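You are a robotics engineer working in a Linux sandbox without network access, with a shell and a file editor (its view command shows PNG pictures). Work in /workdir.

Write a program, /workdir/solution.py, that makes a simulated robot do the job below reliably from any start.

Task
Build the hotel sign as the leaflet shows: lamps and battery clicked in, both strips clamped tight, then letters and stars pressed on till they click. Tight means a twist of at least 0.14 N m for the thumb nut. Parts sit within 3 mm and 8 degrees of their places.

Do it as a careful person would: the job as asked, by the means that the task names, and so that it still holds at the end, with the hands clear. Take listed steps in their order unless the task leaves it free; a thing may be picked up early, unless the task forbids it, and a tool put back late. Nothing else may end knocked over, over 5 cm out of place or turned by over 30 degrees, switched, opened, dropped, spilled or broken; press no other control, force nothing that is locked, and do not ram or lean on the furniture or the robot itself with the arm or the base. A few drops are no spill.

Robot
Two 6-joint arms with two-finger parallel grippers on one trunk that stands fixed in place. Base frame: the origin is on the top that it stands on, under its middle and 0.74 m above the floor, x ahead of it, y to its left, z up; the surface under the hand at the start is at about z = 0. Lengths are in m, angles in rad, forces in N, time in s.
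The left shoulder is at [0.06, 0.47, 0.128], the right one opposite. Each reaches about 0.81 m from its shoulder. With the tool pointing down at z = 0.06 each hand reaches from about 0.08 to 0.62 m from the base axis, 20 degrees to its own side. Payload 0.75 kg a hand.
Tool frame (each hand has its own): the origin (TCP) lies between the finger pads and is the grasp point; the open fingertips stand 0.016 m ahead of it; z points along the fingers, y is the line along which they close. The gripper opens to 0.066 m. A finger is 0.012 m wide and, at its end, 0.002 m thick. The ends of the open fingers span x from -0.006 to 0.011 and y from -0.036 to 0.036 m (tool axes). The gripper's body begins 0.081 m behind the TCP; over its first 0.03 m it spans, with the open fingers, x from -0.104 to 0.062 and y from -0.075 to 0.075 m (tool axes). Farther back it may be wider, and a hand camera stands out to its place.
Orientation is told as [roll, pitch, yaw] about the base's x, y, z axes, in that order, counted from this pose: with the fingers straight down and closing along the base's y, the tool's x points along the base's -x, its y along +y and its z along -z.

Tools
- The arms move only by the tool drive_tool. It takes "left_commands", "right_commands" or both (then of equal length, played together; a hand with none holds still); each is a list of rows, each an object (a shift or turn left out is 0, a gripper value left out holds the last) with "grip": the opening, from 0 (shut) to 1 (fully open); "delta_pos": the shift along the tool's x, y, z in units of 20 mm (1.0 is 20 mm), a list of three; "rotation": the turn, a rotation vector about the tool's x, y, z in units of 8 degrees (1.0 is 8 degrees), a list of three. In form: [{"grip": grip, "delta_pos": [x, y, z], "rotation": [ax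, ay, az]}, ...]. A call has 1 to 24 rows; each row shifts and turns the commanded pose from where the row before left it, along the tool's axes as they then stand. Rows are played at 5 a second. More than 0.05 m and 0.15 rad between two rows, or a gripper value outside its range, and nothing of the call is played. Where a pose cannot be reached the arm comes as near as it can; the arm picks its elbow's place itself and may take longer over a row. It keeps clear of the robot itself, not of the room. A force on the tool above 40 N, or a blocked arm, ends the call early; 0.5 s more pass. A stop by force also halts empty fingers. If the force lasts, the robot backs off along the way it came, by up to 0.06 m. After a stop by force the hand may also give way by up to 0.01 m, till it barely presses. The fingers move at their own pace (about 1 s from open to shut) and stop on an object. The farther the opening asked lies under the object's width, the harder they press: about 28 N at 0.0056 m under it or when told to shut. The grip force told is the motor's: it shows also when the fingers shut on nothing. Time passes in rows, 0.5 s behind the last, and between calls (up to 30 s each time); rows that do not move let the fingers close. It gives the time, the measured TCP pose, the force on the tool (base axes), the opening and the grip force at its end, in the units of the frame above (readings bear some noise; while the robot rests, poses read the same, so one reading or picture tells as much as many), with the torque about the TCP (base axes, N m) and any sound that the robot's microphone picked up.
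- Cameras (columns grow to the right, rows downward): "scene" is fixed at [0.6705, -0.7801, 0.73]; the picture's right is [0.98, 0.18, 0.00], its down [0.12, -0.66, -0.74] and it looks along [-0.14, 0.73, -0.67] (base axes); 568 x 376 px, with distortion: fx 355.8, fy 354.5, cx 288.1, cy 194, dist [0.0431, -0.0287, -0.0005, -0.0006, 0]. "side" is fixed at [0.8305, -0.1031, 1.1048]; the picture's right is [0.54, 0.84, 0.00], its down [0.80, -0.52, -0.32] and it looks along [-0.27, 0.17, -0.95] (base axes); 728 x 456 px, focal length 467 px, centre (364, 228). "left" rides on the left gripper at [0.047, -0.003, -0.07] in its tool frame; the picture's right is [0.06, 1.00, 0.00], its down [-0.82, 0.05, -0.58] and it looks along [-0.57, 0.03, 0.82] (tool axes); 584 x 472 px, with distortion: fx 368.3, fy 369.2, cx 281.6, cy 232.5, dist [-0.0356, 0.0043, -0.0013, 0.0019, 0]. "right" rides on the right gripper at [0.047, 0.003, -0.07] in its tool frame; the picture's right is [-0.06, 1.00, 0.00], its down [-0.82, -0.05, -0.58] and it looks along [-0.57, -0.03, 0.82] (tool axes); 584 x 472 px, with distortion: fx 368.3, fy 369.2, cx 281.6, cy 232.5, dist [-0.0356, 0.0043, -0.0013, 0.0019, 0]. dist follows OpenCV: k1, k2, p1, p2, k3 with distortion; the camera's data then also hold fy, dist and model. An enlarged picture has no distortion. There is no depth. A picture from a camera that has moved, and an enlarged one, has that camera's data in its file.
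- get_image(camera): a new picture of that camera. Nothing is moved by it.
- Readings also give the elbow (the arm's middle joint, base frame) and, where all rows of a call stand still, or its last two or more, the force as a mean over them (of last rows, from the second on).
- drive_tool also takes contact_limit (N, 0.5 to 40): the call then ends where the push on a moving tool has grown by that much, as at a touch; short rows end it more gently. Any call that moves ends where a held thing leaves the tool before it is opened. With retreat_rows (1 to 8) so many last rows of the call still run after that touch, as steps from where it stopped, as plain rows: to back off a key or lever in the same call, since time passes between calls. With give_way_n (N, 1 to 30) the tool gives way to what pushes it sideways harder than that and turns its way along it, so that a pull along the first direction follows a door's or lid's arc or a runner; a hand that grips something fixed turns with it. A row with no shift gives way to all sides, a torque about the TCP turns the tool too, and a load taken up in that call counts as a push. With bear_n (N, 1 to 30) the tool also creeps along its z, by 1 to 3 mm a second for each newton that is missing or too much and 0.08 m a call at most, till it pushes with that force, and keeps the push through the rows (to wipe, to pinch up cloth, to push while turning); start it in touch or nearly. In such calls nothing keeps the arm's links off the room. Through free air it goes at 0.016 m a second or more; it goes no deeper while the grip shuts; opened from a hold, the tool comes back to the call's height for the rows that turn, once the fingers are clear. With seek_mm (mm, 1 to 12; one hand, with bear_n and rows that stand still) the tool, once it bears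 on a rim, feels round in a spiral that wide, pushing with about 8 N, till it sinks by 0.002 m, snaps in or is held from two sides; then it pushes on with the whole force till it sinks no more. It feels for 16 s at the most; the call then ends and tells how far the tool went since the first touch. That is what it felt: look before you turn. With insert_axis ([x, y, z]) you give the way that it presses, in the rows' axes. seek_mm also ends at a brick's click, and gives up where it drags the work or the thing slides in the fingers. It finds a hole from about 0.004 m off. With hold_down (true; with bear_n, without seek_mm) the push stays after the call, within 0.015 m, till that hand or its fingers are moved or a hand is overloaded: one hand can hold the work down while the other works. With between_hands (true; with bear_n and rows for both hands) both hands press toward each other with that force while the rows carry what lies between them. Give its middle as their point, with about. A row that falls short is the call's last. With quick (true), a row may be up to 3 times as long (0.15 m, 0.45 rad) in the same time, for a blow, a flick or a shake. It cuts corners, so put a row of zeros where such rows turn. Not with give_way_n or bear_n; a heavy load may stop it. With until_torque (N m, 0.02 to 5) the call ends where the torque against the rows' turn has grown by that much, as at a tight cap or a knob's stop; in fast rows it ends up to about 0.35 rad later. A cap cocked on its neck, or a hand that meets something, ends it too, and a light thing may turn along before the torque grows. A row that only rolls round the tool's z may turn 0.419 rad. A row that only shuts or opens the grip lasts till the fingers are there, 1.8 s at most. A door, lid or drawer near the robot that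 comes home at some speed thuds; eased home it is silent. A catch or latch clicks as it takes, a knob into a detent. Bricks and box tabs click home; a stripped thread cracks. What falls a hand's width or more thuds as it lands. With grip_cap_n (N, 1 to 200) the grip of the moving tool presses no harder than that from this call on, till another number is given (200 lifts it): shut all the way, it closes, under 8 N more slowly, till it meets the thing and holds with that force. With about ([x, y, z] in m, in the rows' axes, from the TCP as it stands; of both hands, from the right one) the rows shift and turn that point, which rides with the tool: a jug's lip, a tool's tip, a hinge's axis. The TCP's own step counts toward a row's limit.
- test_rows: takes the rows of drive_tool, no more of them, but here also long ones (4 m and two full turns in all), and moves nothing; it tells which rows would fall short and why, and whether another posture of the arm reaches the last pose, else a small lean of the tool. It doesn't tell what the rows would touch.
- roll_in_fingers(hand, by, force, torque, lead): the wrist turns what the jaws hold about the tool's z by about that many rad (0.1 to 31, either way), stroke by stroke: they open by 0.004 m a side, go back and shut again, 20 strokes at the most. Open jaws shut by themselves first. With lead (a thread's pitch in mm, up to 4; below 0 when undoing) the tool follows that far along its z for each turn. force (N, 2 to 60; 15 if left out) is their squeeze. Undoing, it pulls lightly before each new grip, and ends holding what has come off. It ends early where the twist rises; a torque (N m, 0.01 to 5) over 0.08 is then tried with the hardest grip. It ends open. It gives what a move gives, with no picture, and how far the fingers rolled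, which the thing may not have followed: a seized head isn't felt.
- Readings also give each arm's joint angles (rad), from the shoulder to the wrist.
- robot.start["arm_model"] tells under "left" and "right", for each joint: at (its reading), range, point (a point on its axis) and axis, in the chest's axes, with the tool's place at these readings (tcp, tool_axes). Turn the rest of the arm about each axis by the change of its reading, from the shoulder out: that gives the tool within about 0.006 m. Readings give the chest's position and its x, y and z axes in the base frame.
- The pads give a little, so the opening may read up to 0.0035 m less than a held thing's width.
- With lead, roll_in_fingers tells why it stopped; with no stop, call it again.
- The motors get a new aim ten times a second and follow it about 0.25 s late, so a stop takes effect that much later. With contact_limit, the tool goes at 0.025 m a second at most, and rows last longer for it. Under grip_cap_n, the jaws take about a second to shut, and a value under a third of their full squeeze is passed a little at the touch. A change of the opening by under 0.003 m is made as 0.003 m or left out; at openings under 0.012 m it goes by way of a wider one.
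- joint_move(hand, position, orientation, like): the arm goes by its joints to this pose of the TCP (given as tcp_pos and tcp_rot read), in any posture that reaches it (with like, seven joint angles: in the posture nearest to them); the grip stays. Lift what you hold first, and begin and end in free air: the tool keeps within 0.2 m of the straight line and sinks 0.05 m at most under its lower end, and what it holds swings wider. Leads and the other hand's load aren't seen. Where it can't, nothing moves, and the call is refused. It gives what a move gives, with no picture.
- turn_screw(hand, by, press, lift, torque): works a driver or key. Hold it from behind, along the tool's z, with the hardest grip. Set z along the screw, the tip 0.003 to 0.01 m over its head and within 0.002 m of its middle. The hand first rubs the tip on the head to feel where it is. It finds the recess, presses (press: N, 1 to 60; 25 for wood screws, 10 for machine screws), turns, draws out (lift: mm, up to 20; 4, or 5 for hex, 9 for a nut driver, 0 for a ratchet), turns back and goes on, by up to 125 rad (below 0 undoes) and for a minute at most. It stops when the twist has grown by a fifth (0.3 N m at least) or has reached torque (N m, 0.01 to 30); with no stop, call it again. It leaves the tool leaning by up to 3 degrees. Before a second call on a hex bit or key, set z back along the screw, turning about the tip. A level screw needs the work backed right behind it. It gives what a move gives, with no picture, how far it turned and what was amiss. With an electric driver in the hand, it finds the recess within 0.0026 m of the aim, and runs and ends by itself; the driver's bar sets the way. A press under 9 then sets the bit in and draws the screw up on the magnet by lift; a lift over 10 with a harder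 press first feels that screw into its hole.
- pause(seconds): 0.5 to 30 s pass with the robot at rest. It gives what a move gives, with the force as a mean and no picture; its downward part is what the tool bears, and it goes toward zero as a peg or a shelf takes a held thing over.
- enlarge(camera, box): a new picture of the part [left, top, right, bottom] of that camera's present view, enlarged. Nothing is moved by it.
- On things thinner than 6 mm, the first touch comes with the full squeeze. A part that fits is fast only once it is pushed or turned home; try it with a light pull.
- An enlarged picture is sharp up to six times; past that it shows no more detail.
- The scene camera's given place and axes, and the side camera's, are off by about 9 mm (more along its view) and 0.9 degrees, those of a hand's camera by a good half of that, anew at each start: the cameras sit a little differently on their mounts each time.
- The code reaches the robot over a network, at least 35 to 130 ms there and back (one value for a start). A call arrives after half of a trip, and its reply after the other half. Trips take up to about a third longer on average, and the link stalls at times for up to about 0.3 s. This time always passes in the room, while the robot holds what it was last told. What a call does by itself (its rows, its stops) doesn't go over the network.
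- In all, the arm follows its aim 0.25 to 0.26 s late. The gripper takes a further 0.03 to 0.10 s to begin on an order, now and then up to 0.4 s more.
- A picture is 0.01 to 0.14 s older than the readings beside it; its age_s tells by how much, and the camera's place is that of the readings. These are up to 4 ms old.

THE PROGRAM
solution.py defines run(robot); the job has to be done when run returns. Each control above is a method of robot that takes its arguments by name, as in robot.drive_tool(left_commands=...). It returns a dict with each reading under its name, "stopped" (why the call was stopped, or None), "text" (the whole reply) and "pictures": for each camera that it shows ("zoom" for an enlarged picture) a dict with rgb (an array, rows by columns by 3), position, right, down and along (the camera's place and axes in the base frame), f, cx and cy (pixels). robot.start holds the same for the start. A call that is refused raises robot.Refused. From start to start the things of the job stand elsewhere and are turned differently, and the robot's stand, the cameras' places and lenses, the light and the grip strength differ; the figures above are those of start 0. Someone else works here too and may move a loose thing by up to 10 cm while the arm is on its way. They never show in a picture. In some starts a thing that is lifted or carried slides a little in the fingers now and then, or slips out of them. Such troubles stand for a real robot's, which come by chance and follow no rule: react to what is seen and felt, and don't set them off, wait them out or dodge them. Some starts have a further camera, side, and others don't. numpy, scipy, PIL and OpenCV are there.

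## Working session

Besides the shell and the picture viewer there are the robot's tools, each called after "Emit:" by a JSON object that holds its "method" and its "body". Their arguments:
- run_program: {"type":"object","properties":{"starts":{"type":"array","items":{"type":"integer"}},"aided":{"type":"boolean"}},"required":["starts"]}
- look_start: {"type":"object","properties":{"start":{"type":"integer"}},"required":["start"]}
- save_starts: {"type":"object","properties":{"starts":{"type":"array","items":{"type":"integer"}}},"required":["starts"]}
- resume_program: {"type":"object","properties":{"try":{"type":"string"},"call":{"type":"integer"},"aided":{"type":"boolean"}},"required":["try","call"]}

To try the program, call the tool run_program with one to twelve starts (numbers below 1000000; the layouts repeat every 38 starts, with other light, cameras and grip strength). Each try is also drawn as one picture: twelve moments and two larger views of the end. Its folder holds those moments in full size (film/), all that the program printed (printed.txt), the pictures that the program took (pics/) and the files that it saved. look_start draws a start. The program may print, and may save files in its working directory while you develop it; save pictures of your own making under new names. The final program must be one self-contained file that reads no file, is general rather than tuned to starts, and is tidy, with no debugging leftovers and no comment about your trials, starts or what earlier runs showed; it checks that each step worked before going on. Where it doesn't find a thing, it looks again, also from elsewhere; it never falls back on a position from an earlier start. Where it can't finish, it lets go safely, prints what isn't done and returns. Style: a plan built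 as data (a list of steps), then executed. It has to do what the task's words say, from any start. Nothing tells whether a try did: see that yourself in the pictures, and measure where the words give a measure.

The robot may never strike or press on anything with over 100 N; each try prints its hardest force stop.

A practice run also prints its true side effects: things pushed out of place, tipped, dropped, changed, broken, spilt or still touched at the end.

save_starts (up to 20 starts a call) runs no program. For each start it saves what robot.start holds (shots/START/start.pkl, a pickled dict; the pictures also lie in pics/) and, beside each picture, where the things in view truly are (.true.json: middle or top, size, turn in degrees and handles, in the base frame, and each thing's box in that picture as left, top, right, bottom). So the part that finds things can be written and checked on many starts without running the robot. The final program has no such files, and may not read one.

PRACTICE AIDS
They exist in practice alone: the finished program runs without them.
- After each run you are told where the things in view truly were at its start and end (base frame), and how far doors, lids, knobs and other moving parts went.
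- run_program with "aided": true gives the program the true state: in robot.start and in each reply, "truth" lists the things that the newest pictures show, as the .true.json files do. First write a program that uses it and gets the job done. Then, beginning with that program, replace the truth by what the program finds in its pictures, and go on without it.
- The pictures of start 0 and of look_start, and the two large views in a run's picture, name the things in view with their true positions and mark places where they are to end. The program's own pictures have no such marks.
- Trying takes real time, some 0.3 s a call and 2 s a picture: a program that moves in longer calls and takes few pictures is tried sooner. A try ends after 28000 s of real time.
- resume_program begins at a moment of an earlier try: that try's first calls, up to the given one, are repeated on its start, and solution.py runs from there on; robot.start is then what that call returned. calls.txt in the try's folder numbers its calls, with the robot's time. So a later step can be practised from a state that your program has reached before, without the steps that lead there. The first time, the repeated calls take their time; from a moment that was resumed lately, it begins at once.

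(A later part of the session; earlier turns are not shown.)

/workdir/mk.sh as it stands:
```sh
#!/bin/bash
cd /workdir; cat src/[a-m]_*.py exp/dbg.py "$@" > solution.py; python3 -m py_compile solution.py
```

```bash
cd /workdir && cat src/i_build.py
```

```text
# ---------------------------------------------------------------- handling the parts

# How far above its seat a part first meets its pegs (mm), and how far below that it is surely on them.
ENTRY = {"lamp": (6.4, 3), "battery": (6.4, 3), "letter strip": (13, 7), "star strip": (13, 7), "bar": (20, 7),
         "nut": (12, 6), "star": (7, 3), **dict.fromkeys(OUTLINES, (7, 3))}
THUMB = {"O": [(-12, 0), (12, 0)], "E": [(-12, 0), (-12, 0)], "L": [(-12, 5), (3, -15)]}
FEELING = np.array([(0, 0), (0, 0), (0, 0), (1, 0), (-1, 0), (0, 1), (0, -1), (0, 0)]) * MM
PAD = frame(p=UP * 3.5 * MM - TIP)
STILL = spread((0.5, 0.3, 0.5), (0.5, 1, 0.5))
SLID = spread((3, 1.2, 3), (2, 7, 2.5))
NEAR = spread((1.5, 1.5, 1.5), (0.5, 0.5, 0.6))
SNUG, TIGHT = 0.17, 0.27


class Builder(Planner):
    """The skills. Each checks its result and raises Trouble if that isn't as it should be."""

    def __init__(self, robot):
        super().__init__(robot)
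        self.scene = np.zeros(3)

    # seeing from near by

    def see_thing(self, hand, thing):
        fit = self.world.settle(hand.look(), thing.kind, thing.pose, spread((4, 4, 2.5), (0.5, 0.5, 2)))
        if fit.support < 0.55 or fit.share < 0.2:
            self.world.things.remove(thing)
            raise Trouble(f"the {thing.kind} isn't where it was")
        before, thing.pose = thing.pose, fit.pose
        return offset(before, fit.pose)

    def check_load(self, hand):
        if hand.width < hand.held - 3 * MM:
            raise Trouble(f"the {hand.load.kind} has slipped out of the fingers")

    def see_load(self, hand, doubt=STILL):
        """Find how the part lies in the fingers; gives the picture with that part blanked out."""
        self.check_load(hand)
        view, load = hand.look(), hand.load
        fit = view.track(load.shape, hand.pose @ hand.hold, carry(doubt, PAD @ hand.hold))
        if fit.support < max(0.55, hand.support - 0.1):
            slid = view.track(load.shape, hand.pose @ hand.hold, carry(doubt + 2 * SLID, PAD @ hand.hold), 5)
            fit = slid if slid.support > fit.support + 0.08 else fit
        if fit.support < 0.4:
            raise Trouble(f"the {load.kind} can't be made out in the fingers")
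        hand.hold, hand.support, load.pose = inv(hand.pose) @ fit.pose, fit.support, fit.pose
        view.hide(load.hull(view))
        return view

    def see_seat(self, hand, view, kind, seat, anew=False):
        """The frame of a seat, from the case and, for what goes on a strip, from that strip."""
        case = self.see_case(hand, view, NEAR * (4 if anew else 1), anew=anew)
        if case is None:
            raise Trouble("the case can't be made out")
        base = "star strip" if kind == "star" else "letter strip" if kind in OUTLINES else None
        if base:
            for other, place in self.world.built:
                if place[2, 3] > (RIM + 2) * MM:
                    view.hide(Thing(other, case @ place).hull(view))
            place = dict(self.world.built)[base]
            fit = view.fit(SHAPES[base], case @ place, spread((0.7, 0.7, 0.3), (0.1, 0.1, 0.2)), (4, 3, 2))
            case = fit.pose @ flat(0, -np.sign(place[1, 3]) * ROW * MM, -RIM * MM)
        return case @ seat

    def sight(self, hand, seat, anew=False):
        return self.see_seat(hand, self.see_load(hand), hand.load.kind, seat, anew)

    # taking and putting down

    def come_down(self, hand, T, opening):
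        hand.glide(T, grip=opening, step=0.015)
        for _ in range(3):
            miss = apply(T, TIP) - hand.tip
            if hand.reply["stopped"] or norm(miss[:2]) < 1.3 * MM and abs(miss[2]) < 2 * MM:
                break
            hand.inch(hand.tip, miss)
        if hand.reply["stopped"] or hand.tip[2] > apply(T, TIP)[2] + 5 * MM:
            raise Trouble("the fingers met something on their way down")

    def pick(self, thing, seat):
        """Take a thing in the way that suits its seat best, and give the hand that has it."""
        self.scene = thing.middle
        for _ in range(4):
            hand, T, opening = self.route(thing, seat)
            if not hand:
                raise OutOfReach(f"no way is seen to bring the {thing.kind} to its place")
            grip = inv(thing.pose) @ T
            self.travel(hand, above(T, CLEAR))
            hand.spread()
            change = self.see_thing(hand, thing)
            if norm(change[:3]) < 8 * MM and norm(change[3:]) < 6 * DEG:
                break
        hand.glide(above(thing.pose @ grip, 0.028))
        T, before = thing.pose @ grip, thing.middle
        change = self.see_thing(hand, thing)
        if norm(change[:3]) > 12 * MM or norm(change[3:]) > 30 * DEG:
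            raise Trouble(f"the {thing.kind} lies otherwise than it seemed to")
        T = thing.pose @ grip if norm(change[3:]) < 5 * DEG else shifted(T, thing.middle - before)
        if opening < hand.width - 0.01:
            hand.grip(opening)
        self.come_down(hand, T, opening)
        hand.load, hand.hold, hand.support, thing.origin = thing, inv(hand.pose) @ thing.pose, 0.0, thing.pose
        hand.grip(0)
        hand.held = max(hand.width, 8 * MM)
        self.check_load(hand)
        self.rise(hand, 0.11 if thing.kind in RAILED[:2] else CLEAR)
        askew = not np.isfinite(firmness(thing.kind, grip[None])[0])
        self.see_load(hand, SLID + askew * spread(1, (8, 4, 15)))
        return hand

    def let_go(self, hand):
        """Open the fingers as far as there is room for, and draw the hand back."""
        thing, hand.load = hand.load, None
        openings = np.minimum(hand.width + np.array([16, 12, 8, 5]) * MM, OPEN)
        over, _ = self.world.relief(thing).gaps(hand, np.tile(above(hand.pose, 2 * MM), (4, 1, 1)), openings)
        hand.grip(openings[np.argmax(np.r_[over[1][:3] >= 0, True])])
        if thing:
            thing.pose = hand.pose @ hand.hold
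        self.rise(hand)

    def put(self, hand, pose):
        thing, T = hand.load, pose @ inv(hand.hold)
        self.travel(hand, above(T, CLEAR))
        self.check_load(hand)
        self.scene = pose[:3, 3]
        hand.glide(above(T, 0.03), above(T, 0.012))
        miss = apply(above(T, 0.012), TIP) - hand.tip
        if norm(miss[:2]) > 1.5 * MM:
            hand.inch(hand.tip, miss)
        hand.glide(above(T, -MM), step=0.004)
        self.let_go(hand)
        thing.pose = level(thing.pose, self.world.floor(thing.kind, level(thing.pose)))

    def fetch(self, kind, seat):
        """Get a part of this kind into a hand that can set it in; gives that hand and the seat as
        turned to suit it. On the way the part may be put down and taken anew."""
        if not self.world.of(kind):
            self.hunt(kind, self.home(kind), 40)
        if not self.world.of(kind):
            raise Trouble(f"no {kind} is to be found")
        thing = min(self.world.of(kind), key=lambda t: (t.misses, min(ease.grip(t.middle) for ease in self.ease.values())))
        thing.misses += 1
        for _ in range(4):
            hand = self.pick(thing, self.case.pose @ seat)
            _, _, pose, turn = self.onward(hand, thing, inv(hand.hold)[None], np.array([hand.width]), np.zeros(1),
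                                           self.case.pose @ seat, 1.0)
            if turn is not None:
                return hand, seat @ turn
            if pose is None:
                raise Trouble(f"the {kind} lies badly in the fingers")
            self.put(hand, pose)
        raise OutOfReach(f"the {kind} doesn't get into a hand that reaches its place")

    # setting in

    def heights(self, thing, target):
        """How far the lowest and the highest corner of a part's underside are over its seat."""
        x, y = every(*np.array([thing.shape.low, thing.shape.high]).T * 0.7)
        z = apply(inv(target) @ thing.pose, stack(x, y, 0.0))[:, 2]
        return z.min(), z.max()

    def aim(self, hand, seat, target, height, aside):
        """Bring the part square over its seat, its lowest corner at this height; gives the seat's frame as seen then."""
        thing = hand.load
        for _ in range(5):
            thing.pose = hand.pose @ hand.hold
            miss = apply(target, np.r_[aside, 0]) - thing.pose[:3, 3]
            miss[2] = height - self.heights(thing, target)[0]
            turn = -yaw_of(inv(target) @ thing.pose) * (thing.kind != "nut")
            if norm(miss[:2]) + abs(turn) * norm(thing.shape.high) * 0.7 < 0.8 * MM and abs(miss[2]) < 2.5 * MM:
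                break
            hand.inch(thing.pose[:3, 3], miss, turn)
            target = self.sight(hand, seat)
        return target

    def lower(self, hand, seat, target, height):
        """Lower the part straight toward this height over its seat; gives the seat's frame as seen then."""
        thing = hand.load
        thing.pose = hand.pose @ hand.hold
        miss = target[:3, 3] - thing.pose[:3, 3]
        hand.inch(thing.pose[:3, 3], np.r_[miss[:2], height - self.heights(thing, target)[1]])
        return self.sight(hand, seat)

    def enter(self, hand, seat):
        """Thread the held part onto its pegs, pressing if it is one that clicks; gives the seat's frame."""
        thing, bias = hand.load, np.zeros(2)
        top, depth = np.array(ENTRY[thing.kind]) * MM
        self.travel(hand, above(self.case.pose @ seat @ inv(hand.hold), CLEAR))
        self.scene = apply(self.case.pose, seat[:3, 3])
        target = self.sight(hand, seat, anew=True)
        for attempt, feeling in enumerate(FEELING):
            askew = tilt_of(inv(target) @ thing.pose) > 3 * DEG or np.ptp(self.heights(thing, target)) > 4 * MM
            for height in (top + 0.02, top + 0.007) if askew or not attempt else ():
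                T = above(target @ inv(hand.hold), height)
                if not np.isfinite(hand.strain(T)):
                    raise Trouble(f"the place of the {thing.kind} is no longer within reach")
                hand.glide(T, step=0.015)
                target = self.sight(hand, seat)
            if not np.isfinite(firmness(thing.kind, inv(hand.hold)[None], 3)[0]):
                raise Trouble(f"the {thing.kind} has slid in the fingers")
            aside = bias + feeling
            target = self.aim(hand, seat, target, top + 0.004, aside)
            target = self.lower(hand, seat, shifted(target, target[:3, :2] @ aside), top - depth)
            if thing.kind not in LAID:
                square = norm((inv(target) @ thing.pose)[:2, 3] - aside) < 1.6 * MM
                self.press_held(hand, target, min(26 + 3 * attempt, 37) if square else 13)
                if "snap" in hand.heard:
                    return target
                target = self.sight(hand, seat)
                bias = self.misjudged(hand, target)
            if self.threaded(thing, target):
                return target
            target = self.lower(hand, seat, target, top + 0.005)
        raise Trouble(f"the {thing.kind} doesn't go on")

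    def threaded(self, thing, target):
        return self.heights(thing, target)[1] < (ENTRY[thing.kind][0] - 2.7) * MM

    def misjudged(self, hand, target):
        """A part that stands level on top of its pegs is at a known height. If it is seen at another, its
        distance from the camera is misjudged, and so it is seen this far beside its true place."""
        seen = inv(target) @ hand.load.pose
        ray = seen[:3, 3] - (inv(target) @ hand.pose @ hand.mount)[:3, 3]
        error = np.clip(seen[2, 3] - ENTRY[hand.load.kind][0] * MM, -1.5 * MM, 2 * MM)
        return error * ray[:2] / ray[2] * (tilt_of(seen) < 4 * DEG)

    def press(self, hand, point, stuck=lambda force: False):
        """Push a point of the tool down, harder and harder till the click, and keep the tool from tipping."""
        upright, extra, firmer = hand.pose[:3, :3], np.zeros(3), np.zeros(3)
        for force in (13, 20, 26, 32, 37, 44):
            if "snap" in hand.heard or hand.reply["stopped"] or stuck(force):
                break
            tipped = rlog(upright @ hand.pose[:3, :3].T)
            firmer += 0.5 * tipped
            hand.bear(apply(hand.pose, point), UP * force + extra, tipped + firmer)
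            extra += 0.6 * (UP * force - hand.force)
        hand.bear(apply(hand.pose, point), UP * 4, rlog(upright @ hand.pose[:3, :3].T) * ("snap" not in hand.heard))

    def press_held(self, hand, target, most):
        """Press the held part down, with more than this force only if it has begun to go onto its pegs."""
        def stuck(force):
            hand.load.pose = hand.pose @ hand.hold
            return force > (37 if self.threaded(hand.load, target) else most)

        self.press(hand, TIP, stuck)

    def thumb(self, hand, thing, seat, spot):
        """Press on the top of a part that is on its pegs, with the lower edge of the shut fingertips."""
        target = self.see_laid(hand, thing, seat, 5.5 * MM)
        R, spot = (target @ inv(hand.hold))[:3, :3], np.r_[np.array(spot) * MM, thing.shape.top]
        edge = TIP + (np.clip(-R[2, 0] / (6 * DEG), -1, 1) * 5 * MM, 0, 0)
        hand.glide(frame(R, apply(thing.pose, spot) + UP * 0.02 - R @ edge), grip=32 * MM)
        self.see_laid(hand, thing, seat, 5.5 * MM)
        hand.grip(0)
        hand.glide(frame(R, apply(thing.pose, spot) + UP * 5 * MM - R @ edge), step=0.008)
        for _ in range(4):
            point = apply(hand.pose, edge)
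            miss = apply(thing.pose, spot) + UP * 2 * MM - point
            if norm(miss * (1, 1, 0.5)) < 1.2 * MM:
                break
            hand.inch(point, miss)
        self.press(hand, edge)
        self.rise(hand)

    def keep(self, thing, seat):
        self.world.things.remove(thing)
        self.expected[thing.kind] -= 1
        self.world.build(self.world.built + [(thing.kind, seat)])

    # the steps

    def see_laid(self, hand, thing, seat, most):
        """Check that a part that was let go lies at most this high over its seat; gives the seat's frame."""
        if hand.width < 30 * MM or thing.kind in LAID:
            hand.spread()
        view, loose = hand.look(), spread((1, 1, 3), (1, 1, 0.5))
        fit = view.track(thing.shape, self.case.pose @ above(seat, max(most - 4 * MM, 0)), NEAR + loose)
        thing.pose = fit.pose
        view.hide(thing.hull(view))
        camera, target = view.camera, self.see_seat(hand, view, thing.kind, seat)
        thing.pose = view.camera @ inv(camera) @ fit.pose
        if fit.support < 0.5 or norm((inv(target) @ thing.pose)[:2, 3]) > 2.5 * MM or self.heights(thing, target)[1] > most:
            raise Trouble(f"the {thing.kind} hasn't come down on its seat")
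        return target

    def click(self, kind, seat):
        hand, seat = self.fetch(kind, seat)
        thing, hand.heard = hand.load, ""
        self.enter(hand, seat)
        self.let_go(hand)
        for spot in THUMB.get(kind, [(0, 0)] * 2) * 2:
            if "snap" not in hand.heard:
                self.thumb(hand, thing, seat, spot)
        if "snap" not in hand.heard:
            self.see_laid(hand, thing, seat, 1.3 * MM)
        self.keep(thing, seat)

    def lay(self, kind, seat):
        hand, seat = self.fetch(kind, seat)
        thing, target = hand.load, self.enter(hand, seat)
        if kind != "nut":
            hand.glide(above(target @ inv(hand.hold), MM), step=0.005)
        self.let_go(hand)
        off = inv(self.see_laid(hand, thing, seat, (9 if kind == "nut" else 2.5) * MM)) @ thing.pose
        self.keep(thing, seat @ (flat(0, 0, off[2, 3]) if kind == "nut" else level(off, 0)))

    def see_nut(self, hand, seat):
        """Where the tool's axis should end to turn the nut, and how high the nut stands over its seat."""
        view, (_, last) = hand.look(), self.world.built[-1]
        nut = Thing("nut", self.case.pose @ last)
        nut.pose = view.track(nut.shape, nut.pose, NEAR + spread((0.5, 0.5, 1.5), 0)).pose
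        view.hide(nut.hull(view))
        camera, target = view.camera, self.see_seat(hand, view, "nut", seat)
        height = (inv(target) @ view.camera @ inv(camera) @ nut.pose)[2, 3]
        self.world.build(self.world.built[:-1] + [("nut", above(seat, max(height, 0)))])
        return target[:3, 3] + UP * NUT_GRIP, height

    def tighten(self, kind, seat):
        relief = self.world.relief()
        hand = min(self.hands, key=lambda h: self.spindle(h, self.case.pose @ seat, relief)[1])
        q, cost = self.spindle(hand, self.case.pose @ seat, relief)
        if not np.isfinite(cost):
            raise OutOfReach("no hand can turn the nut where it is")
        self.scene = apply(self.case.pose, seat[:3, 3])
        (first, last), upright = q[[0, -1], 5] - hand.error[5], hand.fk(q[0])
        self.travel(hand, above(upright, 0.06))
        hand.spread()
        for height in (0.025, 0.002):
            goal, _ = self.see_nut(hand, seat)
            hand.glide(frame(upright[:3, :3], goal + UP * (TIP[2] + height)), grip=32 * MM, step=0.015)
        for _ in range(math.ceil(70 / (last - first))):
            for _ in range(3):
                goal, height = self.see_nut(hand, seat)
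                point = apply(hand.pose, UP * TIP[2])
                if norm((goal - point) * (1, 1, 0.55)) < 1.4 * MM:
                    break
                hand.inch(point, goal - point)
            hand.grip(0)
            if abs(hand.width - 21 * MM) > 3 * MM:
                raise Trouble("the fingers haven't got hold of the nut")
            tight = self.twist(hand, last)
            hand.grip(32 * MM)
            if tight:
                self.rise(hand)
                if height > 2.5 * MM:
                    raise Trouble("the nut is stiff but not down")
                return self.world.build(self.world.built[:-1] + [("nut", seat)])
            for _ in range(3):
                if hand.tip[2] < goal[2] - 3.5 * MM:
                    hand.inch(hand.tip, UP * (goal[2] - hand.tip[2]))
            hand.roll(first)
        raise Trouble("the nut doesn't come tight")

    def twist(self, hand, last):
        """Turn the nut till the wrist is at its end or it is tight, which is then told."""
        hand.roll(last, until_torque=SNUG)
        for _ in range(20):
            if hand.torque > TIGHT or hand.q[5] > last - 0.1:
                break
            hand.roll(hand.q[5] + 0.2)
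        tight = hand.torque > TIGHT
        if hand.torque > 0.1:
            hand.roll(hand.q[5])
        return tight

    def bring(self, jobs, *later, shunned=()):
        """Drag the case to where the hands reach the places of these parts with ease."""
        for k in range(8):
            drag = self.case_drag(jobs, list(later), shunned, 0.5 + 0.5 * k)
            if not drag:
                return
            self.drag(*drag)

    def drag(self, hand, hold, width, path):
        start, opening = self.case.pose, min(width + 12 * MM, OPEN)
        self.scene = start[:3, 3]
        self.travel(hand, above(start @ hold, CLEAR))
        hand.spread()
        case = self.see_seat(hand, hand.look(), "case", np.eye(4), anew=True)
        if apart(start, case) > 0.015:
            return
        hand.glide(above(case @ hold, 0.028), grip=opening)
        self.come_down(hand, self.see_seat(hand, hand.look(), "case", np.eye(4)) @ hold, opening)
        hold = inv(self.case.pose) @ hand.pose
        hand.grip(0)
        behind = np.zeros(3)
        for part in np.array_split(path, math.ceil(len(path) / 5)) + [path[-1:]]:
            if abs(hand.width - width) > 5 * MM or hand.reply["stopped"] or apart(self.case.pose, path[-1]) < 4 * MM:
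                break
            hand.glide(*shifted(part @ hold, behind + UP * 1.5 * MM), step=0.016)
            behind += (apply(part[-1] @ hold, TIP) - hand.tip) * (1, 1, 0)
            self.case.pose = level(hand.pose @ inv(hold), 0)
            self.see_case(hand, hand.look(), spread((2, 2, 1), (0.3, 0.3, 4)), anew=False)
            if apart(self.case.pose, part[-1]) > 0.025:
                break
        hand.grip(min(hand.width + 12 * MM, OPEN))
        self.rise(hand)
        self.look_at_case(hand)

    def look_at_case(self, hand):
        for slant in (25, 40, 10):
            for view in self.peek(hand, self.case.pose[:3, 3], 0.25, slant * DEG):
                if self.see_case(hand, view, spread((5, 5, 1), (0.3, 0.3, 5))) is not None:
                    return
        raise Trouble("the case can't be made out")

    def clear(self):
        for hand in self.hands:
            self.park(hand)

    # after trouble

    def set_aside(self, hand):
        """Put down what a hand holds: on a free spot, where it came from, or else right below the hand."""
        thing = hand.load
        if hand.width > hand.held - 3 * MM:
            self.rise(hand)
            relief = self.world.relief(thing)
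            _, _, pose, _ = self.onward(hand, thing, inv(hand.hold)[None], np.array([hand.width]), np.zeros(1), None)
            for pose in [pose] * (pose is not None) + [thing.origin]:
                free = (relief.height(apply(pose, thing.shape.point), 1) < pose[2, 3] + 5 * MM).all()
                if free and np.isfinite(relief.cost(hand, above(pose, 3 * MM) @ inv(hand.hold), hand.width)):
                    return self.put(hand, pose)
            P = np.vstack([apply(hand.pose @ hand.hold, thing.shape.point), hand.tip])
            hand.glide(shifted(hand.pose, -UP * (P[:, 2] - relief.height(P, 1)).min()), step=0.008)
        self.scene = hand.tip
        self.let_go(hand)
        self.world.things.remove(thing)

    def recover(self):
        """Empty the hands and look again at the case and at the place where things went wrong."""
        for hand in self.hands:
            if hand.load:
                self.set_aside(hand)
            elif hand.tip[2] < CLEAR - 0.01:
                self.let_go(hand)
        if not self.world.of("case"):
            return
        self.look_at_case(self.nearer(self.case.middle))
        hand = self.nearer(self.scene)
        for view in self.peek(hand, self.scene * (1, 1, 0), 0.28):
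            self.world.check(view)
            self.find_all([view], anywhere=True)
        for kind in self.expected:
            if kind not in FURNITURE:
                self.hunt(kind, self.scene, 6)
```

```bash
cd /workdir && cat src/h_plan.py src/j_run.py
```

```text
# ---------------------------------------------------------------- choosing grips and ways

def either_height(*grips):
    return [(x, y, z, way, width, dislike + extra) for x, y, way, width, dislike in grips
            for z, extra in ((5, 0), (7, 0.3))]


# Where the fingertips go (mm), the direction in which they close (degrees), the width, the dislike.
STRIP_GRIPS = [(0, 0, 0.3, 90, 50, 0)]
CASE_GRIPS = [(x, 0, 12, 90, 26, 0) for x in (-105, -55, 0, 55, 105)] \
    + [(x, y, 13, 0, 21, 0.3) for x in (-131.5, 131.5) for y in (-ROW, ROW)]
GRIPS = {
    "lamp": either_height((0, 0, 90, 18, 0), (0, 0, 0, 42, 0.2)),
    "battery": either_height((0, 0, 90, 28, 0), (0, 0, 0, 56, 0.3)),
    "letter strip": STRIP_GRIPS,
    "star strip": STRIP_GRIPS,
    "bar": [(0, 0, -0.5, 0, 20, 0), (0, 0, 1.5, 0, 20, 0.2)],
    "nut": [(0, 0, 4, way, 22, 0) for way in range(0, 180, 30)],
    "H": either_height((0, 0, 0, 34, 0), (-12, 0, 90, 40, 2), (12, 0, 90, 40, 2)),
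    "O": either_height((0, 0, 0, 34, 0), (0, 0, 90, 40, 0.1)),
    "T": either_height((0, 0, 90, 40, 0), (0, 0, 0, 10, 0.2)),
    "E": either_height((-10, 0, 90, 40, 0), (-2.5, 0, 0, 29, 0.6)),
    "L": either_height((-11, 0, 90, 40, 0), (-12, 2, 0, 10, 0.2)),
    "star": [(3 * math.cos(way * DEG), 3 * math.sin(way * DEG), 4.5, way, 32, 0) for way in range(90, 450, 72)],
}
LAID = RAILED + ("nut",)
LEANS = np.array([0, 8, 15, 22, 28, 33, 37, 40, 43, 46, 55, 62, 70])
WOBBLES = np.array([(4, 3), (4, -3), (-4, 3), (-4, -3)]) * DEG
RELAY, DRAG = 1.5, 2.0
STRIDE, FOOTING = 0.015, 0.13
OUTLINE = Shape(14).mark(box(-142, 142, -61, 61), 15, ANY).solid(box(0, 1, 0, 1), 0).done().point
SPIN, NUT_GRIP = np.arange(-2.8, 2.81, 0.2), 7.5 * MM


def holds_of(grips, most=46):
    """Frames of the tool on a thing, with the width and the dislike of each."""
    x, y, z, way, width, dislike = np.array(grips, float).T
    leans = LEANS[LEANS <= most] * DEG
    k, flip, lean = every(np.arange(len(x)), (-90, 90), np.r_[-leans[1:], leans])
    T = tool_at(stack(x[k], y[k], z[k] + 4 * np.abs(np.sin(lean))) * MM, (way[k] + flip) * DEG, lean)
    return shifted(T, T[:, :3, 2] * (3.5 * MM, 3.5 * MM, 0)), width[k] * MM, dislike[k]


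def firmness(kind, holds, slack=0.0):
    """How little these holds are liked for setting a thing in; infinite where they aren't a proper grip."""
    x, y, z, way, _, dislike = np.array(GRIPS[kind], float).T
    pad = apply(holds, [TIP - UP * 3.5 * MM])[:, 0] / MM
    closing = np.c_[np.cos(way * DEG), np.sin(way * DEG), 0 * way]
    if kind == "nut":
        square, aside = np.abs(holds[:, 2:3, 1]) < 0.1, np.linalg.norm(pad[:, :2], axis=1, keepdims=True) + 0 * x
    else:
        square = np.abs(holds[:, :3, 1] @ closing.T) > math.cos((7 + slack) * DEG)
        aside = np.abs((pad[:, :1] - x) * closing[:, 1] - (pad[:, 1:2] - y) * closing[:, 0])
    along, higher = aside < 5.5 + slack + 8 * (kind in RAILED), np.abs(pad[:, 2:] - 3.2 - z)
    return np.where(square & along & (higher < 3.2 + slack / 2 + 2.3 * (kind in LAID)), dislike, np.inf).min(1)


def sticking_out(holds):
    """How far the fingertips stand out below a thing with each of these holds."""
    return np.maximum(-apply(holds, np.array(FINGER[:2]) * MM)[..., 2].min(-1), 0)


def turns_of(kind):
    fold = SYMMETRY.get(kind, 1)
    return flat(0, 0, 0, np.arange(fold) * TURN / fold)


def onto(base, step):
    """Poses in the plane, as x, y and yaw, that lie at these steps from a base."""
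    c, s = np.cos(base[..., 2]), np.sin(base[..., 2])
    return base + stack(c * step[..., 0] - s * step[..., 1], s * step[..., 0] + c * step[..., 1], step[..., 2])


def drags_of(grips):
    """Where the case goes, step by step, when it is dragged by each grip in each direction. The grip
    can't twist it against its friction, so it is given the turn that it takes by itself."""
    x, y = np.array(grips)[:, None, :2].transpose(2, 0, 1) * MM
    dx, dy = STRIDE * np.cos(np.arange(16) * TURN / 16), STRIDE * np.sin(np.arange(16) * TURN / 16)
    turn = (x * dy - y * dx) / (FOOTING ** 2 + x ** 2 + y ** 2)
    poses = [np.zeros(turn.shape + (3,))]
    for _ in range(15):
        poses.append(onto(poses[-1], onto(stack(x + dx, y + dy, turn), stack(-x, -y, 0.0))))
    return np.stack(poses[1:], 2)


def apart(A, B):
    """How far the ends of the case lie from each other in these two poses."""
    ends = np.array([(-END, 0, 0), (END, 0, 0)]) * MM
    return np.linalg.norm(apply(A, ends) - apply(B, ends), axis=-1).max(-1)


def longest_run(good):
    edges = np.flatnonzero(np.diff(np.r_[0, good, 0])).reshape(-1, 2)
    return slice(*max(edges, key=np.ptp, default=(0, 0)))


def reach(hand, T, opening, relief):
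    """How awkward it is to come down to these poses of the tool."""
    lean = np.arccos(np.clip(-T[..., 2, 2], -1, 1)) / (30 * DEG)
    cost = relief.cost(hand, T, opening) + lean ** 2 * np.where(T[..., 2, 0] < 0, 0.7, 0.35)
    cost += 2 * np.abs(T[..., 2, 1])
    reached = np.isfinite(cost)
    cost[reached] += 0.3 * relief.cost(hand, above(T[reached], CLEAR), OPEN)
    return cost


class Ease:
    """A table of how awkward it is for a hand to grip at each place, for each direction in which the
    fingers close, and to turn a nut there. Only the leaflet counts as being in the way."""

    CORNER, CELL, FINE, WORST = np.array([0.225, -0.5]), 0.025, 4, 9.0

    def __init__(self, hand, leaflets):
        x, y, way, lean = np.meshgrid(np.arange(22), np.arange(41), np.arange(24) * 15 * DEG,
                                      np.array([0, -15, 15, -28, 28, -37, 35]) * DEG, indexing="ij", sparse=True)
        relief, R = Relief(leaflets), tool_at((0, 0, 0), way + TURN / 4, lean)
        tips = stack(x, y, 0) * self.CELL + np.r_[self.CORNER, 0.025]
        cost = np.array([reach(hand, shifted(R[0], row), 45 * MM, relief) for row in tips])
        upright = cost[..., 0]
        share = np.isfinite(upright).mean(-1)
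        spin = np.where(share > 0.33, 2 * upright.min(-1) + 2 * (1 - share), np.inf)
        cost = cost.min(-1).reshape(22, 41, 2, 12).min(2)
        table = np.minimum(np.dstack([cost, cost.min(-1), spin]), self.WORST).astype(np.float32)
        self.table = ndimage.zoom(table, [((n - 1) * self.FINE + 1) / n for n in (22, 41)] + [1], order=1)

    def at(self, xy, column):
        i, j = np.moveaxis(np.rint((xy[..., :2] - self.CORNER) * (self.FINE / self.CELL)).astype(int), -1, 0)
        inside = (i >= 0) & (i < self.table.shape[0]) & (j >= 0) & (j < self.table.shape[1])
        return np.where(inside, self.table[i * inside, j * inside, column], self.WORST)

    def grip(self, xy, way=None):
        return self.at(xy, 12 if way is None else np.rint(way / (15 * DEG)).astype(int) % 12)

    def spin(self, xy):
        return self.at(xy, 13)


class Planner(Scout):
    """Weighs grips, places to put a thing down on its way, and places for the case."""

    def look_round(self):
        self.survey()
        self.ease = {hand: Ease(hand, self.world.of("leaflet")) for hand in self.hands}

    def picks(self, hand, thing):
        """Poses of the tool for taking a thing, with their openings, widths and costs."""
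        toppled = tilt_of(thing.pose) > TOPPLED
        holds, width, dislike = holds_of(GRIPS[thing.kind], 70 if toppled else 46)
        ways = [(thing.pose, 15 * MM, 0), (thing.pose, 7 * MM, 0.5)]
        if not toppled and thing.kind not in RAILED:
            upright = flat(*thing.middle[:2], thing.pose[2, 3], yaw_of(thing.pose))
            nearer = unit((hand.shoulder - thing.middle) * (1, 1, 0)) * MM
            ways += [(shifted(upright, short * nearer) @ flat(0, 0, 0, twist * DEG), 22 * MM, 0.6 + abs(twist) / 15 + short / 4)
                     for twist in (-30, -15, 0, 15, 30) for short in (0, 7)]
        T = np.concatenate([pose @ holds for pose, _, _ in ways])
        opening = np.concatenate([np.minimum(width + extra, OPEN) for _, extra, _ in ways])
        cost = np.concatenate([0.3 * dislike + extra for _, _, extra in ways])
        P = apply(thing.pose, thing.shape.point)
        sunk = np.clip(np.percentile(self.world.ground().height(P) - P[:, 2], 95), 0, 3 * MM)
        cost += reach(hand, shifted(T, UP * sunk), opening, self.world.relief(thing))
        good = np.isfinite(cost)
        return T[good], opening[good], np.tile(width, len(ways))[good], cost[good]

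    def seating(self, hand, kind, holds, width, seat, relief):
        """Costs of setting a thing in with these holds, for each way round that it fits. Holds that are
        only planned come out a little otherwise, and a low camera is bad for pressing."""
        cost = np.tile(firmness(kind, holds), (len(turns_of(kind)), 1))
        firm = np.isfinite(cost[0])
        lift = UP * (sticking_out(holds[firm])[:, None] + 2 * MM) * (kind in LAID)
        T = shifted(seat @ turns_of(kind)[:, None] @ holds[firm], lift)
        opening = np.broadcast_to(width[firm] + 4 * MM, T.shape[:2])
        extra = 2 * reach(hand, T, opening, relief) + 12 * np.minimum(T[..., 2, 0], 0) ** 2 * (kind not in LAID)
        good = np.isfinite(extra)
        for yaw, lean in WOBBLES if len(holds) > 1 else ():
            near = frame(rz(yaw) @ T[good, :3, :3] @ ry(lean), T[good, :3, 3] - UP * MM)
            extra[good] += 0.8 * np.isinf(relief.cost(hand, near, opening[good]))
        cost[:, firm] += extra
        return cost

    def spots(self, radius, *without):
        """Level places within the working area that have this much room round them."""
        relief = self.world.relief(*without)
        height = relief.maps[0] * np.float32(relief.STEP)
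        even = cv2.morphologyEx(height, cv2.MORPH_GRADIENT, np.ones((3, 3))) < 1.5 * MM
        room = cv2.distanceTransform((even & (height < 9 * MM)).astype(np.uint8), cv2.DIST_L2, 3) * MM
        P = stack(*every(np.arange(0.30, 0.62, 0.0125), np.arange(-0.42, 0.43, 0.0125)), 0)
        j, i = np.round((P[:, :2] - relief.corner) / MM).astype(int).T
        P[:, 2] = height[i, j]
        good = (room[i, j] > radius + 6 * MM) & (relief.from_leaflet(P) > radius + 0.02)
        return P[good], 20 * np.maximum(radius + 0.03 - room[i, j][good], 0)

    def footing(self, thing, poses, relief):
        """Those of these poses at which a thing would stand firmly, each raised to what bears it there."""
        shape = thing.shape
        P = stack(*every(*(np.arange(a + MM, b, 2.25 * MM) for a, b in zip(shape.low, shape.high))), 0.0)
        P = P[shape.height_at(P) > 0]
        P = P[::1 + len(P) // 400]
        z = relief.height(apply(poses, P), 1).max(1)
        borne = relief.height(apply(poses, P)) > z[:, None] - MM
        span = np.where(borne[..., None], (P - P.mean(0))[:, :2] @ ring(0, 0, 1, 8).T, 0).max(1)
        return shifted(poses, z[:, None] * UP)[span.min(1) > 6 * MM]

    def rests(self, giver, thing, seat):
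        """Poses in which a hand may put a thing down, on the table or on the case, and what it costs
        to go on from each to the seat."""
        kind, relief, chosen = thing.kind, self.world.relief(thing), []
        places, tight = self.spots(min(norm(thing.shape.high), 0.032), thing)
        for taker in self.hands:
            for k in np.argsort(self.ease[giver].grip(places) + self.ease[taker].grip(places) + tight):
                if len(chosen) < (7 if taker is self.left else 12) and all(norm(places[k, :2] - c) > 0.03 for c in chosen):
                    chosen.append(places[k, :2])
        k, yaw = every(np.arange(len(chosen)), np.arange(18) * 20 * DEG)
        low = self.footing(thing, flat(*np.reshape(chosen, (-1, 2))[k].T, 0, yaw), relief)
        x, y, yaw = every(np.arange(-108, 109, 9) * MM, np.array([-ROW, 0, ROW]) * MM, np.arange(12) * 30 * DEG)
        high = self.footing(thing, self.case.pose @ flat(x, y, 0, yaw), relief)
        high = high[np.abs(high[:, 2, 3] / MM - RIM - STRIP / 2) < STRIP]
        high = high[np.argsort(sum(ease.grip(high[:, :3, 3]) for ease in self.ease.values()))[:90]]
        poses = np.concatenate([low[low[:, 2, 3] < 9 * MM], high])
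        holds, width, _ = holds_of(GRIPS[kind], 40)
        lean = holds[:, 2, 0].round(2)
        cost = np.full(len(poses), np.inf if seat is not None else 0.0)
        for hand in self.hands if seat is not None else ():
            last = self.seating(hand, kind, holds, width, seat, relief).min(0)
            best = [i for like in np.unique(lean) for i in np.argsort(np.where(lean == like, last, np.inf))[:2]
                    if lean[i] == like and np.isfinite(last[i])]
            take = reach(hand, poses[:, None] @ holds[best], np.minimum(width[best] + 15 * MM, OPEN), relief)
            cost = np.minimum(cost, (take + last[best]).min(1, initial=np.inf))
        poses, cost = poses[np.isfinite(cost)], cost[np.isfinite(cost)]
        cost += RELAY + (0.6 if seat is not None else 3) * (poses[:, 2, 3] > 9 * MM)
        if tilt_of(thing.pose) > TOPPLED:
            rocked = frame(rx(np.array([-25, 25]) * DEG), UP * thing.shape.high[1] * math.sin(25 * DEG))
            poses, cost = (poses[:, None] @ rocked).reshape(-1, 4, 4), np.repeat(cost, 2)
        return poses, cost

    def onward(self, hand, thing, holds, width, before, seat, reluctance=0.0):
        """The best way on with one of these holds: its cost, the hold's index, the pose to bring the
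        thing to, and the turn in its seat, which is None if that pose is only a rest."""
        relief, best = self.world.relief(thing), (np.inf, None, None, None)
        if seat is not None and len(holds):
            cost = before + self.seating(hand, thing.kind, holds, width, seat, relief)
            turn, k = np.unravel_index(cost.argmin(), cost.shape)
            if np.isfinite(cost.min()):
                best = cost.min(), k, seat @ turns_of(thing.kind)[turn], turns_of(thing.kind)[turn]
        if len(holds) and best[0] > before.min() + RELAY + 0.5 + reluctance:
            poses, after = self.rests(hand, thing, seat)
            some = np.argsort(before)[:60]
            poses = shifted(poses[:, None], sticking_out(holds[some])[:, None] * UP)
            cost = reach(hand, poses @ holds[some], np.minimum(width[some] + 10 * MM, OPEN), relief)
            cost += before[some] + after[:, None] + reluctance
            if cost.min(initial=np.inf) < best[0]:
                rest, k = np.unravel_index(cost.argmin(), cost.shape)
                best = cost.min(), some[k], poses[rest, k], None
        return best

    def route(self, thing, seat):
        """The best start for bringing a thing to its seat: hand, pose of the tool and opening."""
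        best = np.inf, (None, None, None)
        for hand in sorted(self.hands, key=lambda h: norm(h.shoulder - thing.middle)):
            T, opening, width, cost = self.picks(hand, thing)
            cost += 0.1 * np.abs(hand.ik(T) - hand.q).max(1, initial=0)
            if cost.min(initial=np.inf) < best[0]:
                total, k, _, _ = self.onward(hand, thing, inv(thing.pose) @ T, width, cost, seat)
                if total < best[0]:
                    best = total, (hand, T[k], opening[k])
        return best[1]

    def spindle(self, hand, seat, relief):
        """Joint angles that turn the upright tool about a nut, as far as it is free to, and their cost."""
        q = np.tile(hand.ik(frame(DOWN, seat[:3, 3] + UP * (TIP[2] + NUT_GRIP))), (len(SPIN), 1))
        q[:, 5] = SPIN
        cost = relief.cost(hand, hand.fk(q), 34 * MM)
        run = longest_run(np.isfinite(cost))
        if run.stop - run.start < 8 or norm(hand.fk(q[0])[:2, 3] - seat[:2, 3]) > MM:
            return q[:0], np.inf
        return q[run], 2 * cost[run].mean() + 2 * (1 - len(cost[run]) / len(SPIN))

    # the case

    def case_grips(self):
        strips = [(x, seat[1, 3] / MM, RIM + 0.5, 90, 50, 0) for kind, seat in self.world.built
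                  if kind in RAILED[:2] for x in (-95, -45, 0, 45, 95)]
        return strips or CASE_GRIPS

    def crowding(self, relief, xy, yaw):
        """How close the case comes to other things at these places: 0 with room round it, 40 and more touching."""
        P = apply(flat(xy[..., 0], xy[..., 1], 0, yaw), OUTLINE)
        gap = relief.from_leaflet(P).min(-1)
        hits = [(relief.height(P, margin) > MM).any(-1) | (gap < 0.012 + MARGINS[margin] * MM) for margin in (1, 3, 5)]
        outside = (P[..., 0].min(-1) < 0.26) | (xy[..., 0] > 0.62) | (np.abs(P[..., 1]).max(-1) > 0.4)
        return 40 * hits[0] + 6 * (hits[1] | outside) + 0.5 * hits[2]

    def labour(self, jobs, xy, yaw):
        """How hard it is to set these parts in with the case at each of these places."""
        places, tight = self.spots(0.027, self.case)
        shared = np.min([sum(self.ease[hand].grip(places, way * DEG) for hand in self.hands)
                         for way in range(0, 180, 15)], 0) + tight
        cases, relay = flat(xy[..., 0], xy[..., 1], 0, yaw), RELAY + 1 + sum(ease.grip(xy) for ease in self.ease.values())
        for k in np.argsort(shared)[:200:3]:
            covered = (np.abs(((places[k] - cases[..., None, :3, 3]) @ cases[..., :3, :2])[..., 0, :]) < (0.2, 0.12)).all(-1)
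            relay = np.where(covered, relay, np.minimum(relay, RELAY + shared[k]))
        total = 0
        for kind, seat in jobs:
            point, passing = (cases @ seat[:, 3])[..., :2], relay + 5 * (kind in RAILED[:2]) + (kind == "bar")
            far = {hand: np.mean([ease.grip(t.middle) > 4 for t in self.world.of(kind)] or 0) for hand, ease in self.ease.items()}
            ways = {way: dislike for _, _, _, way, _, dislike in sorted(GRIPS[kind], key=lambda g: -g[5])}
            total += np.min([2 * self.ease[hand].grip(point, yaw + way * DEG) + dislike + passing * far[hand]
                             for hand in self.hands for way, dislike in ways.items()], 0)
            if kind == "nut":
                total += 2 * np.min([self.ease[hand].spin(point) for hand in self.hands], 0)
        return total

    def case_moves(self, jobs, later, shunned):
        """Drags of the case that lead, in a few of them, to where these jobs are easier, best first.
        The jobs of later on count too, as the case is easier to shift than to turn."""
        relief, here, grips = self.world.relief(self.case), self.case.pose, self.case_grips()
        size, cell = np.array([45, 45, 48]), np.array([0.0125, 0.0125, TURN / 48])
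        start = np.r_[here[:2, 3], yaw_of(here)]
        grid = start + (stack(*np.indices(size)) - size // 2) * cell
        toll = np.array([self.crowding(relief, row[..., :2], row[..., 2]) for row in grid])
        free, goal = toll < (1 if (toll < 1).sum() > 300 else 7), np.full(size, np.inf)
        free[tuple(size // 2)] = True
        near = ndimage.maximum_filter(free, 3, mode="wrap")
        for some in [jobs] + later:
            labour = np.full(size, 200.0)
            labour[near] = self.labour(some, grid[near][:, :2], grid[near][:, 2])
            labour = np.where(free, ndimage.uniform_filter(labour, 3, mode="wrap"), 200)
            goal = np.where(free, labour, np.inf) if some is jobs else goal + np.minimum(
                labour, np.minimum(labour.min((0, 1)) + 2 * DRAG, labour.min() + 6 * DRAG))
        for pose in shunned:
            goal += 30 * (apart(flat(grid[..., 0], grid[..., 1], 0, grid[..., 2]), pose) < 0.035)
        slips, points, ways = drags_of(grips), np.array(grips)[:, None, None, :2] * MM, np.array(grips)[:, 3, None, None] * DEG
        states, spent, first, best = start[None], np.zeros(1), None, {}
        for _ in range(4):
            ends = onto(states[:, None, None, None], slips)
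            index = np.rint((ends - start) / cell).astype(int) + size // 2
            index = np.ravel_multi_index(np.moveaxis(index, -1, 0), size, mode=("clip", "clip", "wrap"))
            tips = onto(ends, np.concatenate([points, ways[..., None]], -1))
            awkward = np.min([np.maximum.accumulate(self.ease[hand].grip(tips, tips[..., 2]), -1) for hand in self.hands], 0)
            cost = DRAG + awkward * np.where(awkward > 4, 5, 0.7) + np.cumsum(0.03 + 0.05 * toll.ravel()[index], -1)
            cost = (spent[:, None, None, None] + cost).reshape(len(states), -1)
            first = np.arange(cost.size)[None] if first is None else np.broadcast_to(first[:, None], cost.shape)
            cost, first, index, ends = cost.ravel(), first.ravel(), index.ravel(), ends.reshape(-1, 3)
            total = cost + goal.ravel()[index]
            for k in np.argsort(total)[:3000]:
                best[first[k]] = min(total[k], best.get(first[k], np.inf))
            order = np.flatnonzero(np.isfinite(total))
            if not len(order):
                break
            order = order[np.argsort(cost[order])]
            coarse = np.ravel_multi_index(np.array(np.unravel_index(index[order], size)) // 2, size)
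            order = order[np.unique(coarse, return_index=True)[1]]
            order = order[np.argsort(cost[order] + 0.15 * goal.ravel()[index[order]])[:250]]
            states, spent, first = ends[order], cost[order], first[order]
        for action in sorted(best, key=best.get)[:80]:
            grip, way, last = np.unravel_index(action, slips.shape[:3])
            yield best[action] - goal[tuple(size // 2)], grips[grip], onto(start, slips[grip, way, :last + 1])

    def case_drag(self, jobs, later, shunned, gain):
        """The best drag that a hand can really make: hand, hold, width and the poses of the case; or None."""
        relief = self.world.relief(self.case)
        for loss, grip, path in self.case_moves(jobs, later, shunned):
            if -loss < gain:
                break
            crowding = self.crowding(relief, path[:, :2], path[:, 2])
            if crowding[2:].max(initial=0) < 40 and crowding[-1] <= max(crowding[0], 6.5):
                holds, width, _ = holds_of([grip], 40)
                poses, opening, options = flat(path[:, 0], path[:, 1], 0, path[:, 2]), min(width[0] + 12 * MM, OPEN), []
                for hand in self.hands:
                    cost = reach(hand, self.case.pose @ holds, opening, self.world.relief())
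                    for k in np.flatnonzero(np.isfinite(cost)):
                        T = poses @ holds[k]
                        if np.abs(np.diff(hand.ik(T), axis=0)).max(initial=0) < 1:
                            options.append((cost[k] + reach(hand, T, opening, relief).max(), hand, holds[k]))
                cost, hand, hold = min(options, key=lambda option: option[0], default=(np.inf, None, None))
                if np.isfinite(cost):
                    return hand, hold, width[0], poses
        return None


# ---------------------------------------------------------------- the plan

Step = namedtuple("Step", "title skill arguments")


def make_plan():
    def places(kind, z, *xys):
        return [(kind, flat(x * MM, y * MM, z * MM)) for x, y in xys]

    lamps, battery = places("lamp", BED, *LAMP_PLACES), places("battery", BED, BATTERY_PLACE)
    strips = places("letter strip", RIM, (0, -ROW)) + places("star strip", RIM, (0, ROW))
    bars = places("bar", RIM + STRIP, (-END, 0), (END, 0))
    nuts = places("nut", RIM + STRIP + BAR, (-END, 0), (END, 0))
    letters = [job for letter, x in LETTER_X.items() for job in places(letter, RIM + STRIP, (x, -ROW))]
    stars = places("star", RIM + STRIP, *((x, ROW) for x in STAR_X))
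    return [
        Step("look round", Builder.look_round, ()),
        Step("set the case within reach", Builder.bring, (lamps, battery + strips + bars + nuts, letters + stars)),
        *(Step("click in a lamp", Builder.click, job) for job in lamps),
        Step("set the case within reach", Builder.bring, (battery + strips + bars + nuts, letters + stars)),
        *(Step("click in the battery", Builder.click, job) for job in battery),
        *(Step(f"lay on the {job[0]}", Builder.lay, job) for job in strips),
        *(Step("lay on a clamp bar", Builder.lay, job) for job in bars),
        *(step for job in nuts for step in (Step("put on a thumb nut", Builder.lay, job),
                                            Step("tighten that nut", Builder.tighten, job))),
        Step("set the case within reach", Builder.bring, (letters + stars,)),
        *(Step(f"press on the {job[0]}", Builder.click, job) for job in letters + stars),
        Step("take the hands away", Builder.clear, ()),
    ]


def perform(builder, step, tries=10):
    """Do a step, with a fresh look and a new try after each trouble; tells whether it got done."""
    trouble, shunned = None, []
    for _ in range(tries):
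        try:
            if trouble:
                builder.recover()
            if isinstance(trouble, OutOfReach):
                shunned.append(builder.case.pose)
                builder.bring([step.arguments] * 3, shunned=shunned)
            step.skill(builder, *step.arguments)
            return True
        except (Trouble, builder.robot.Refused) as error:
            trouble = error
            print(f"{step.title}: {error}")
    return False


def run(robot):
    builder, plan = Builder(robot), make_plan()
    for k, step in enumerate(plan):
        if not perform(builder, step):
            print("Not done:", "; ".join(s.title for s in plan[k:-1]))
            perform(builder, Step("let go", Builder.recover, ()), 2)
            perform(builder, plan[-1], 2)
            return
    print("The sign is built.")
```

```bash
cd /workdir && sed -i 's/TRIES=5/TRIES=8/' exp/dbg.py && ./mk.sh exp/none.py && wc -l solution.py
```

```text
2358 solution.py
```

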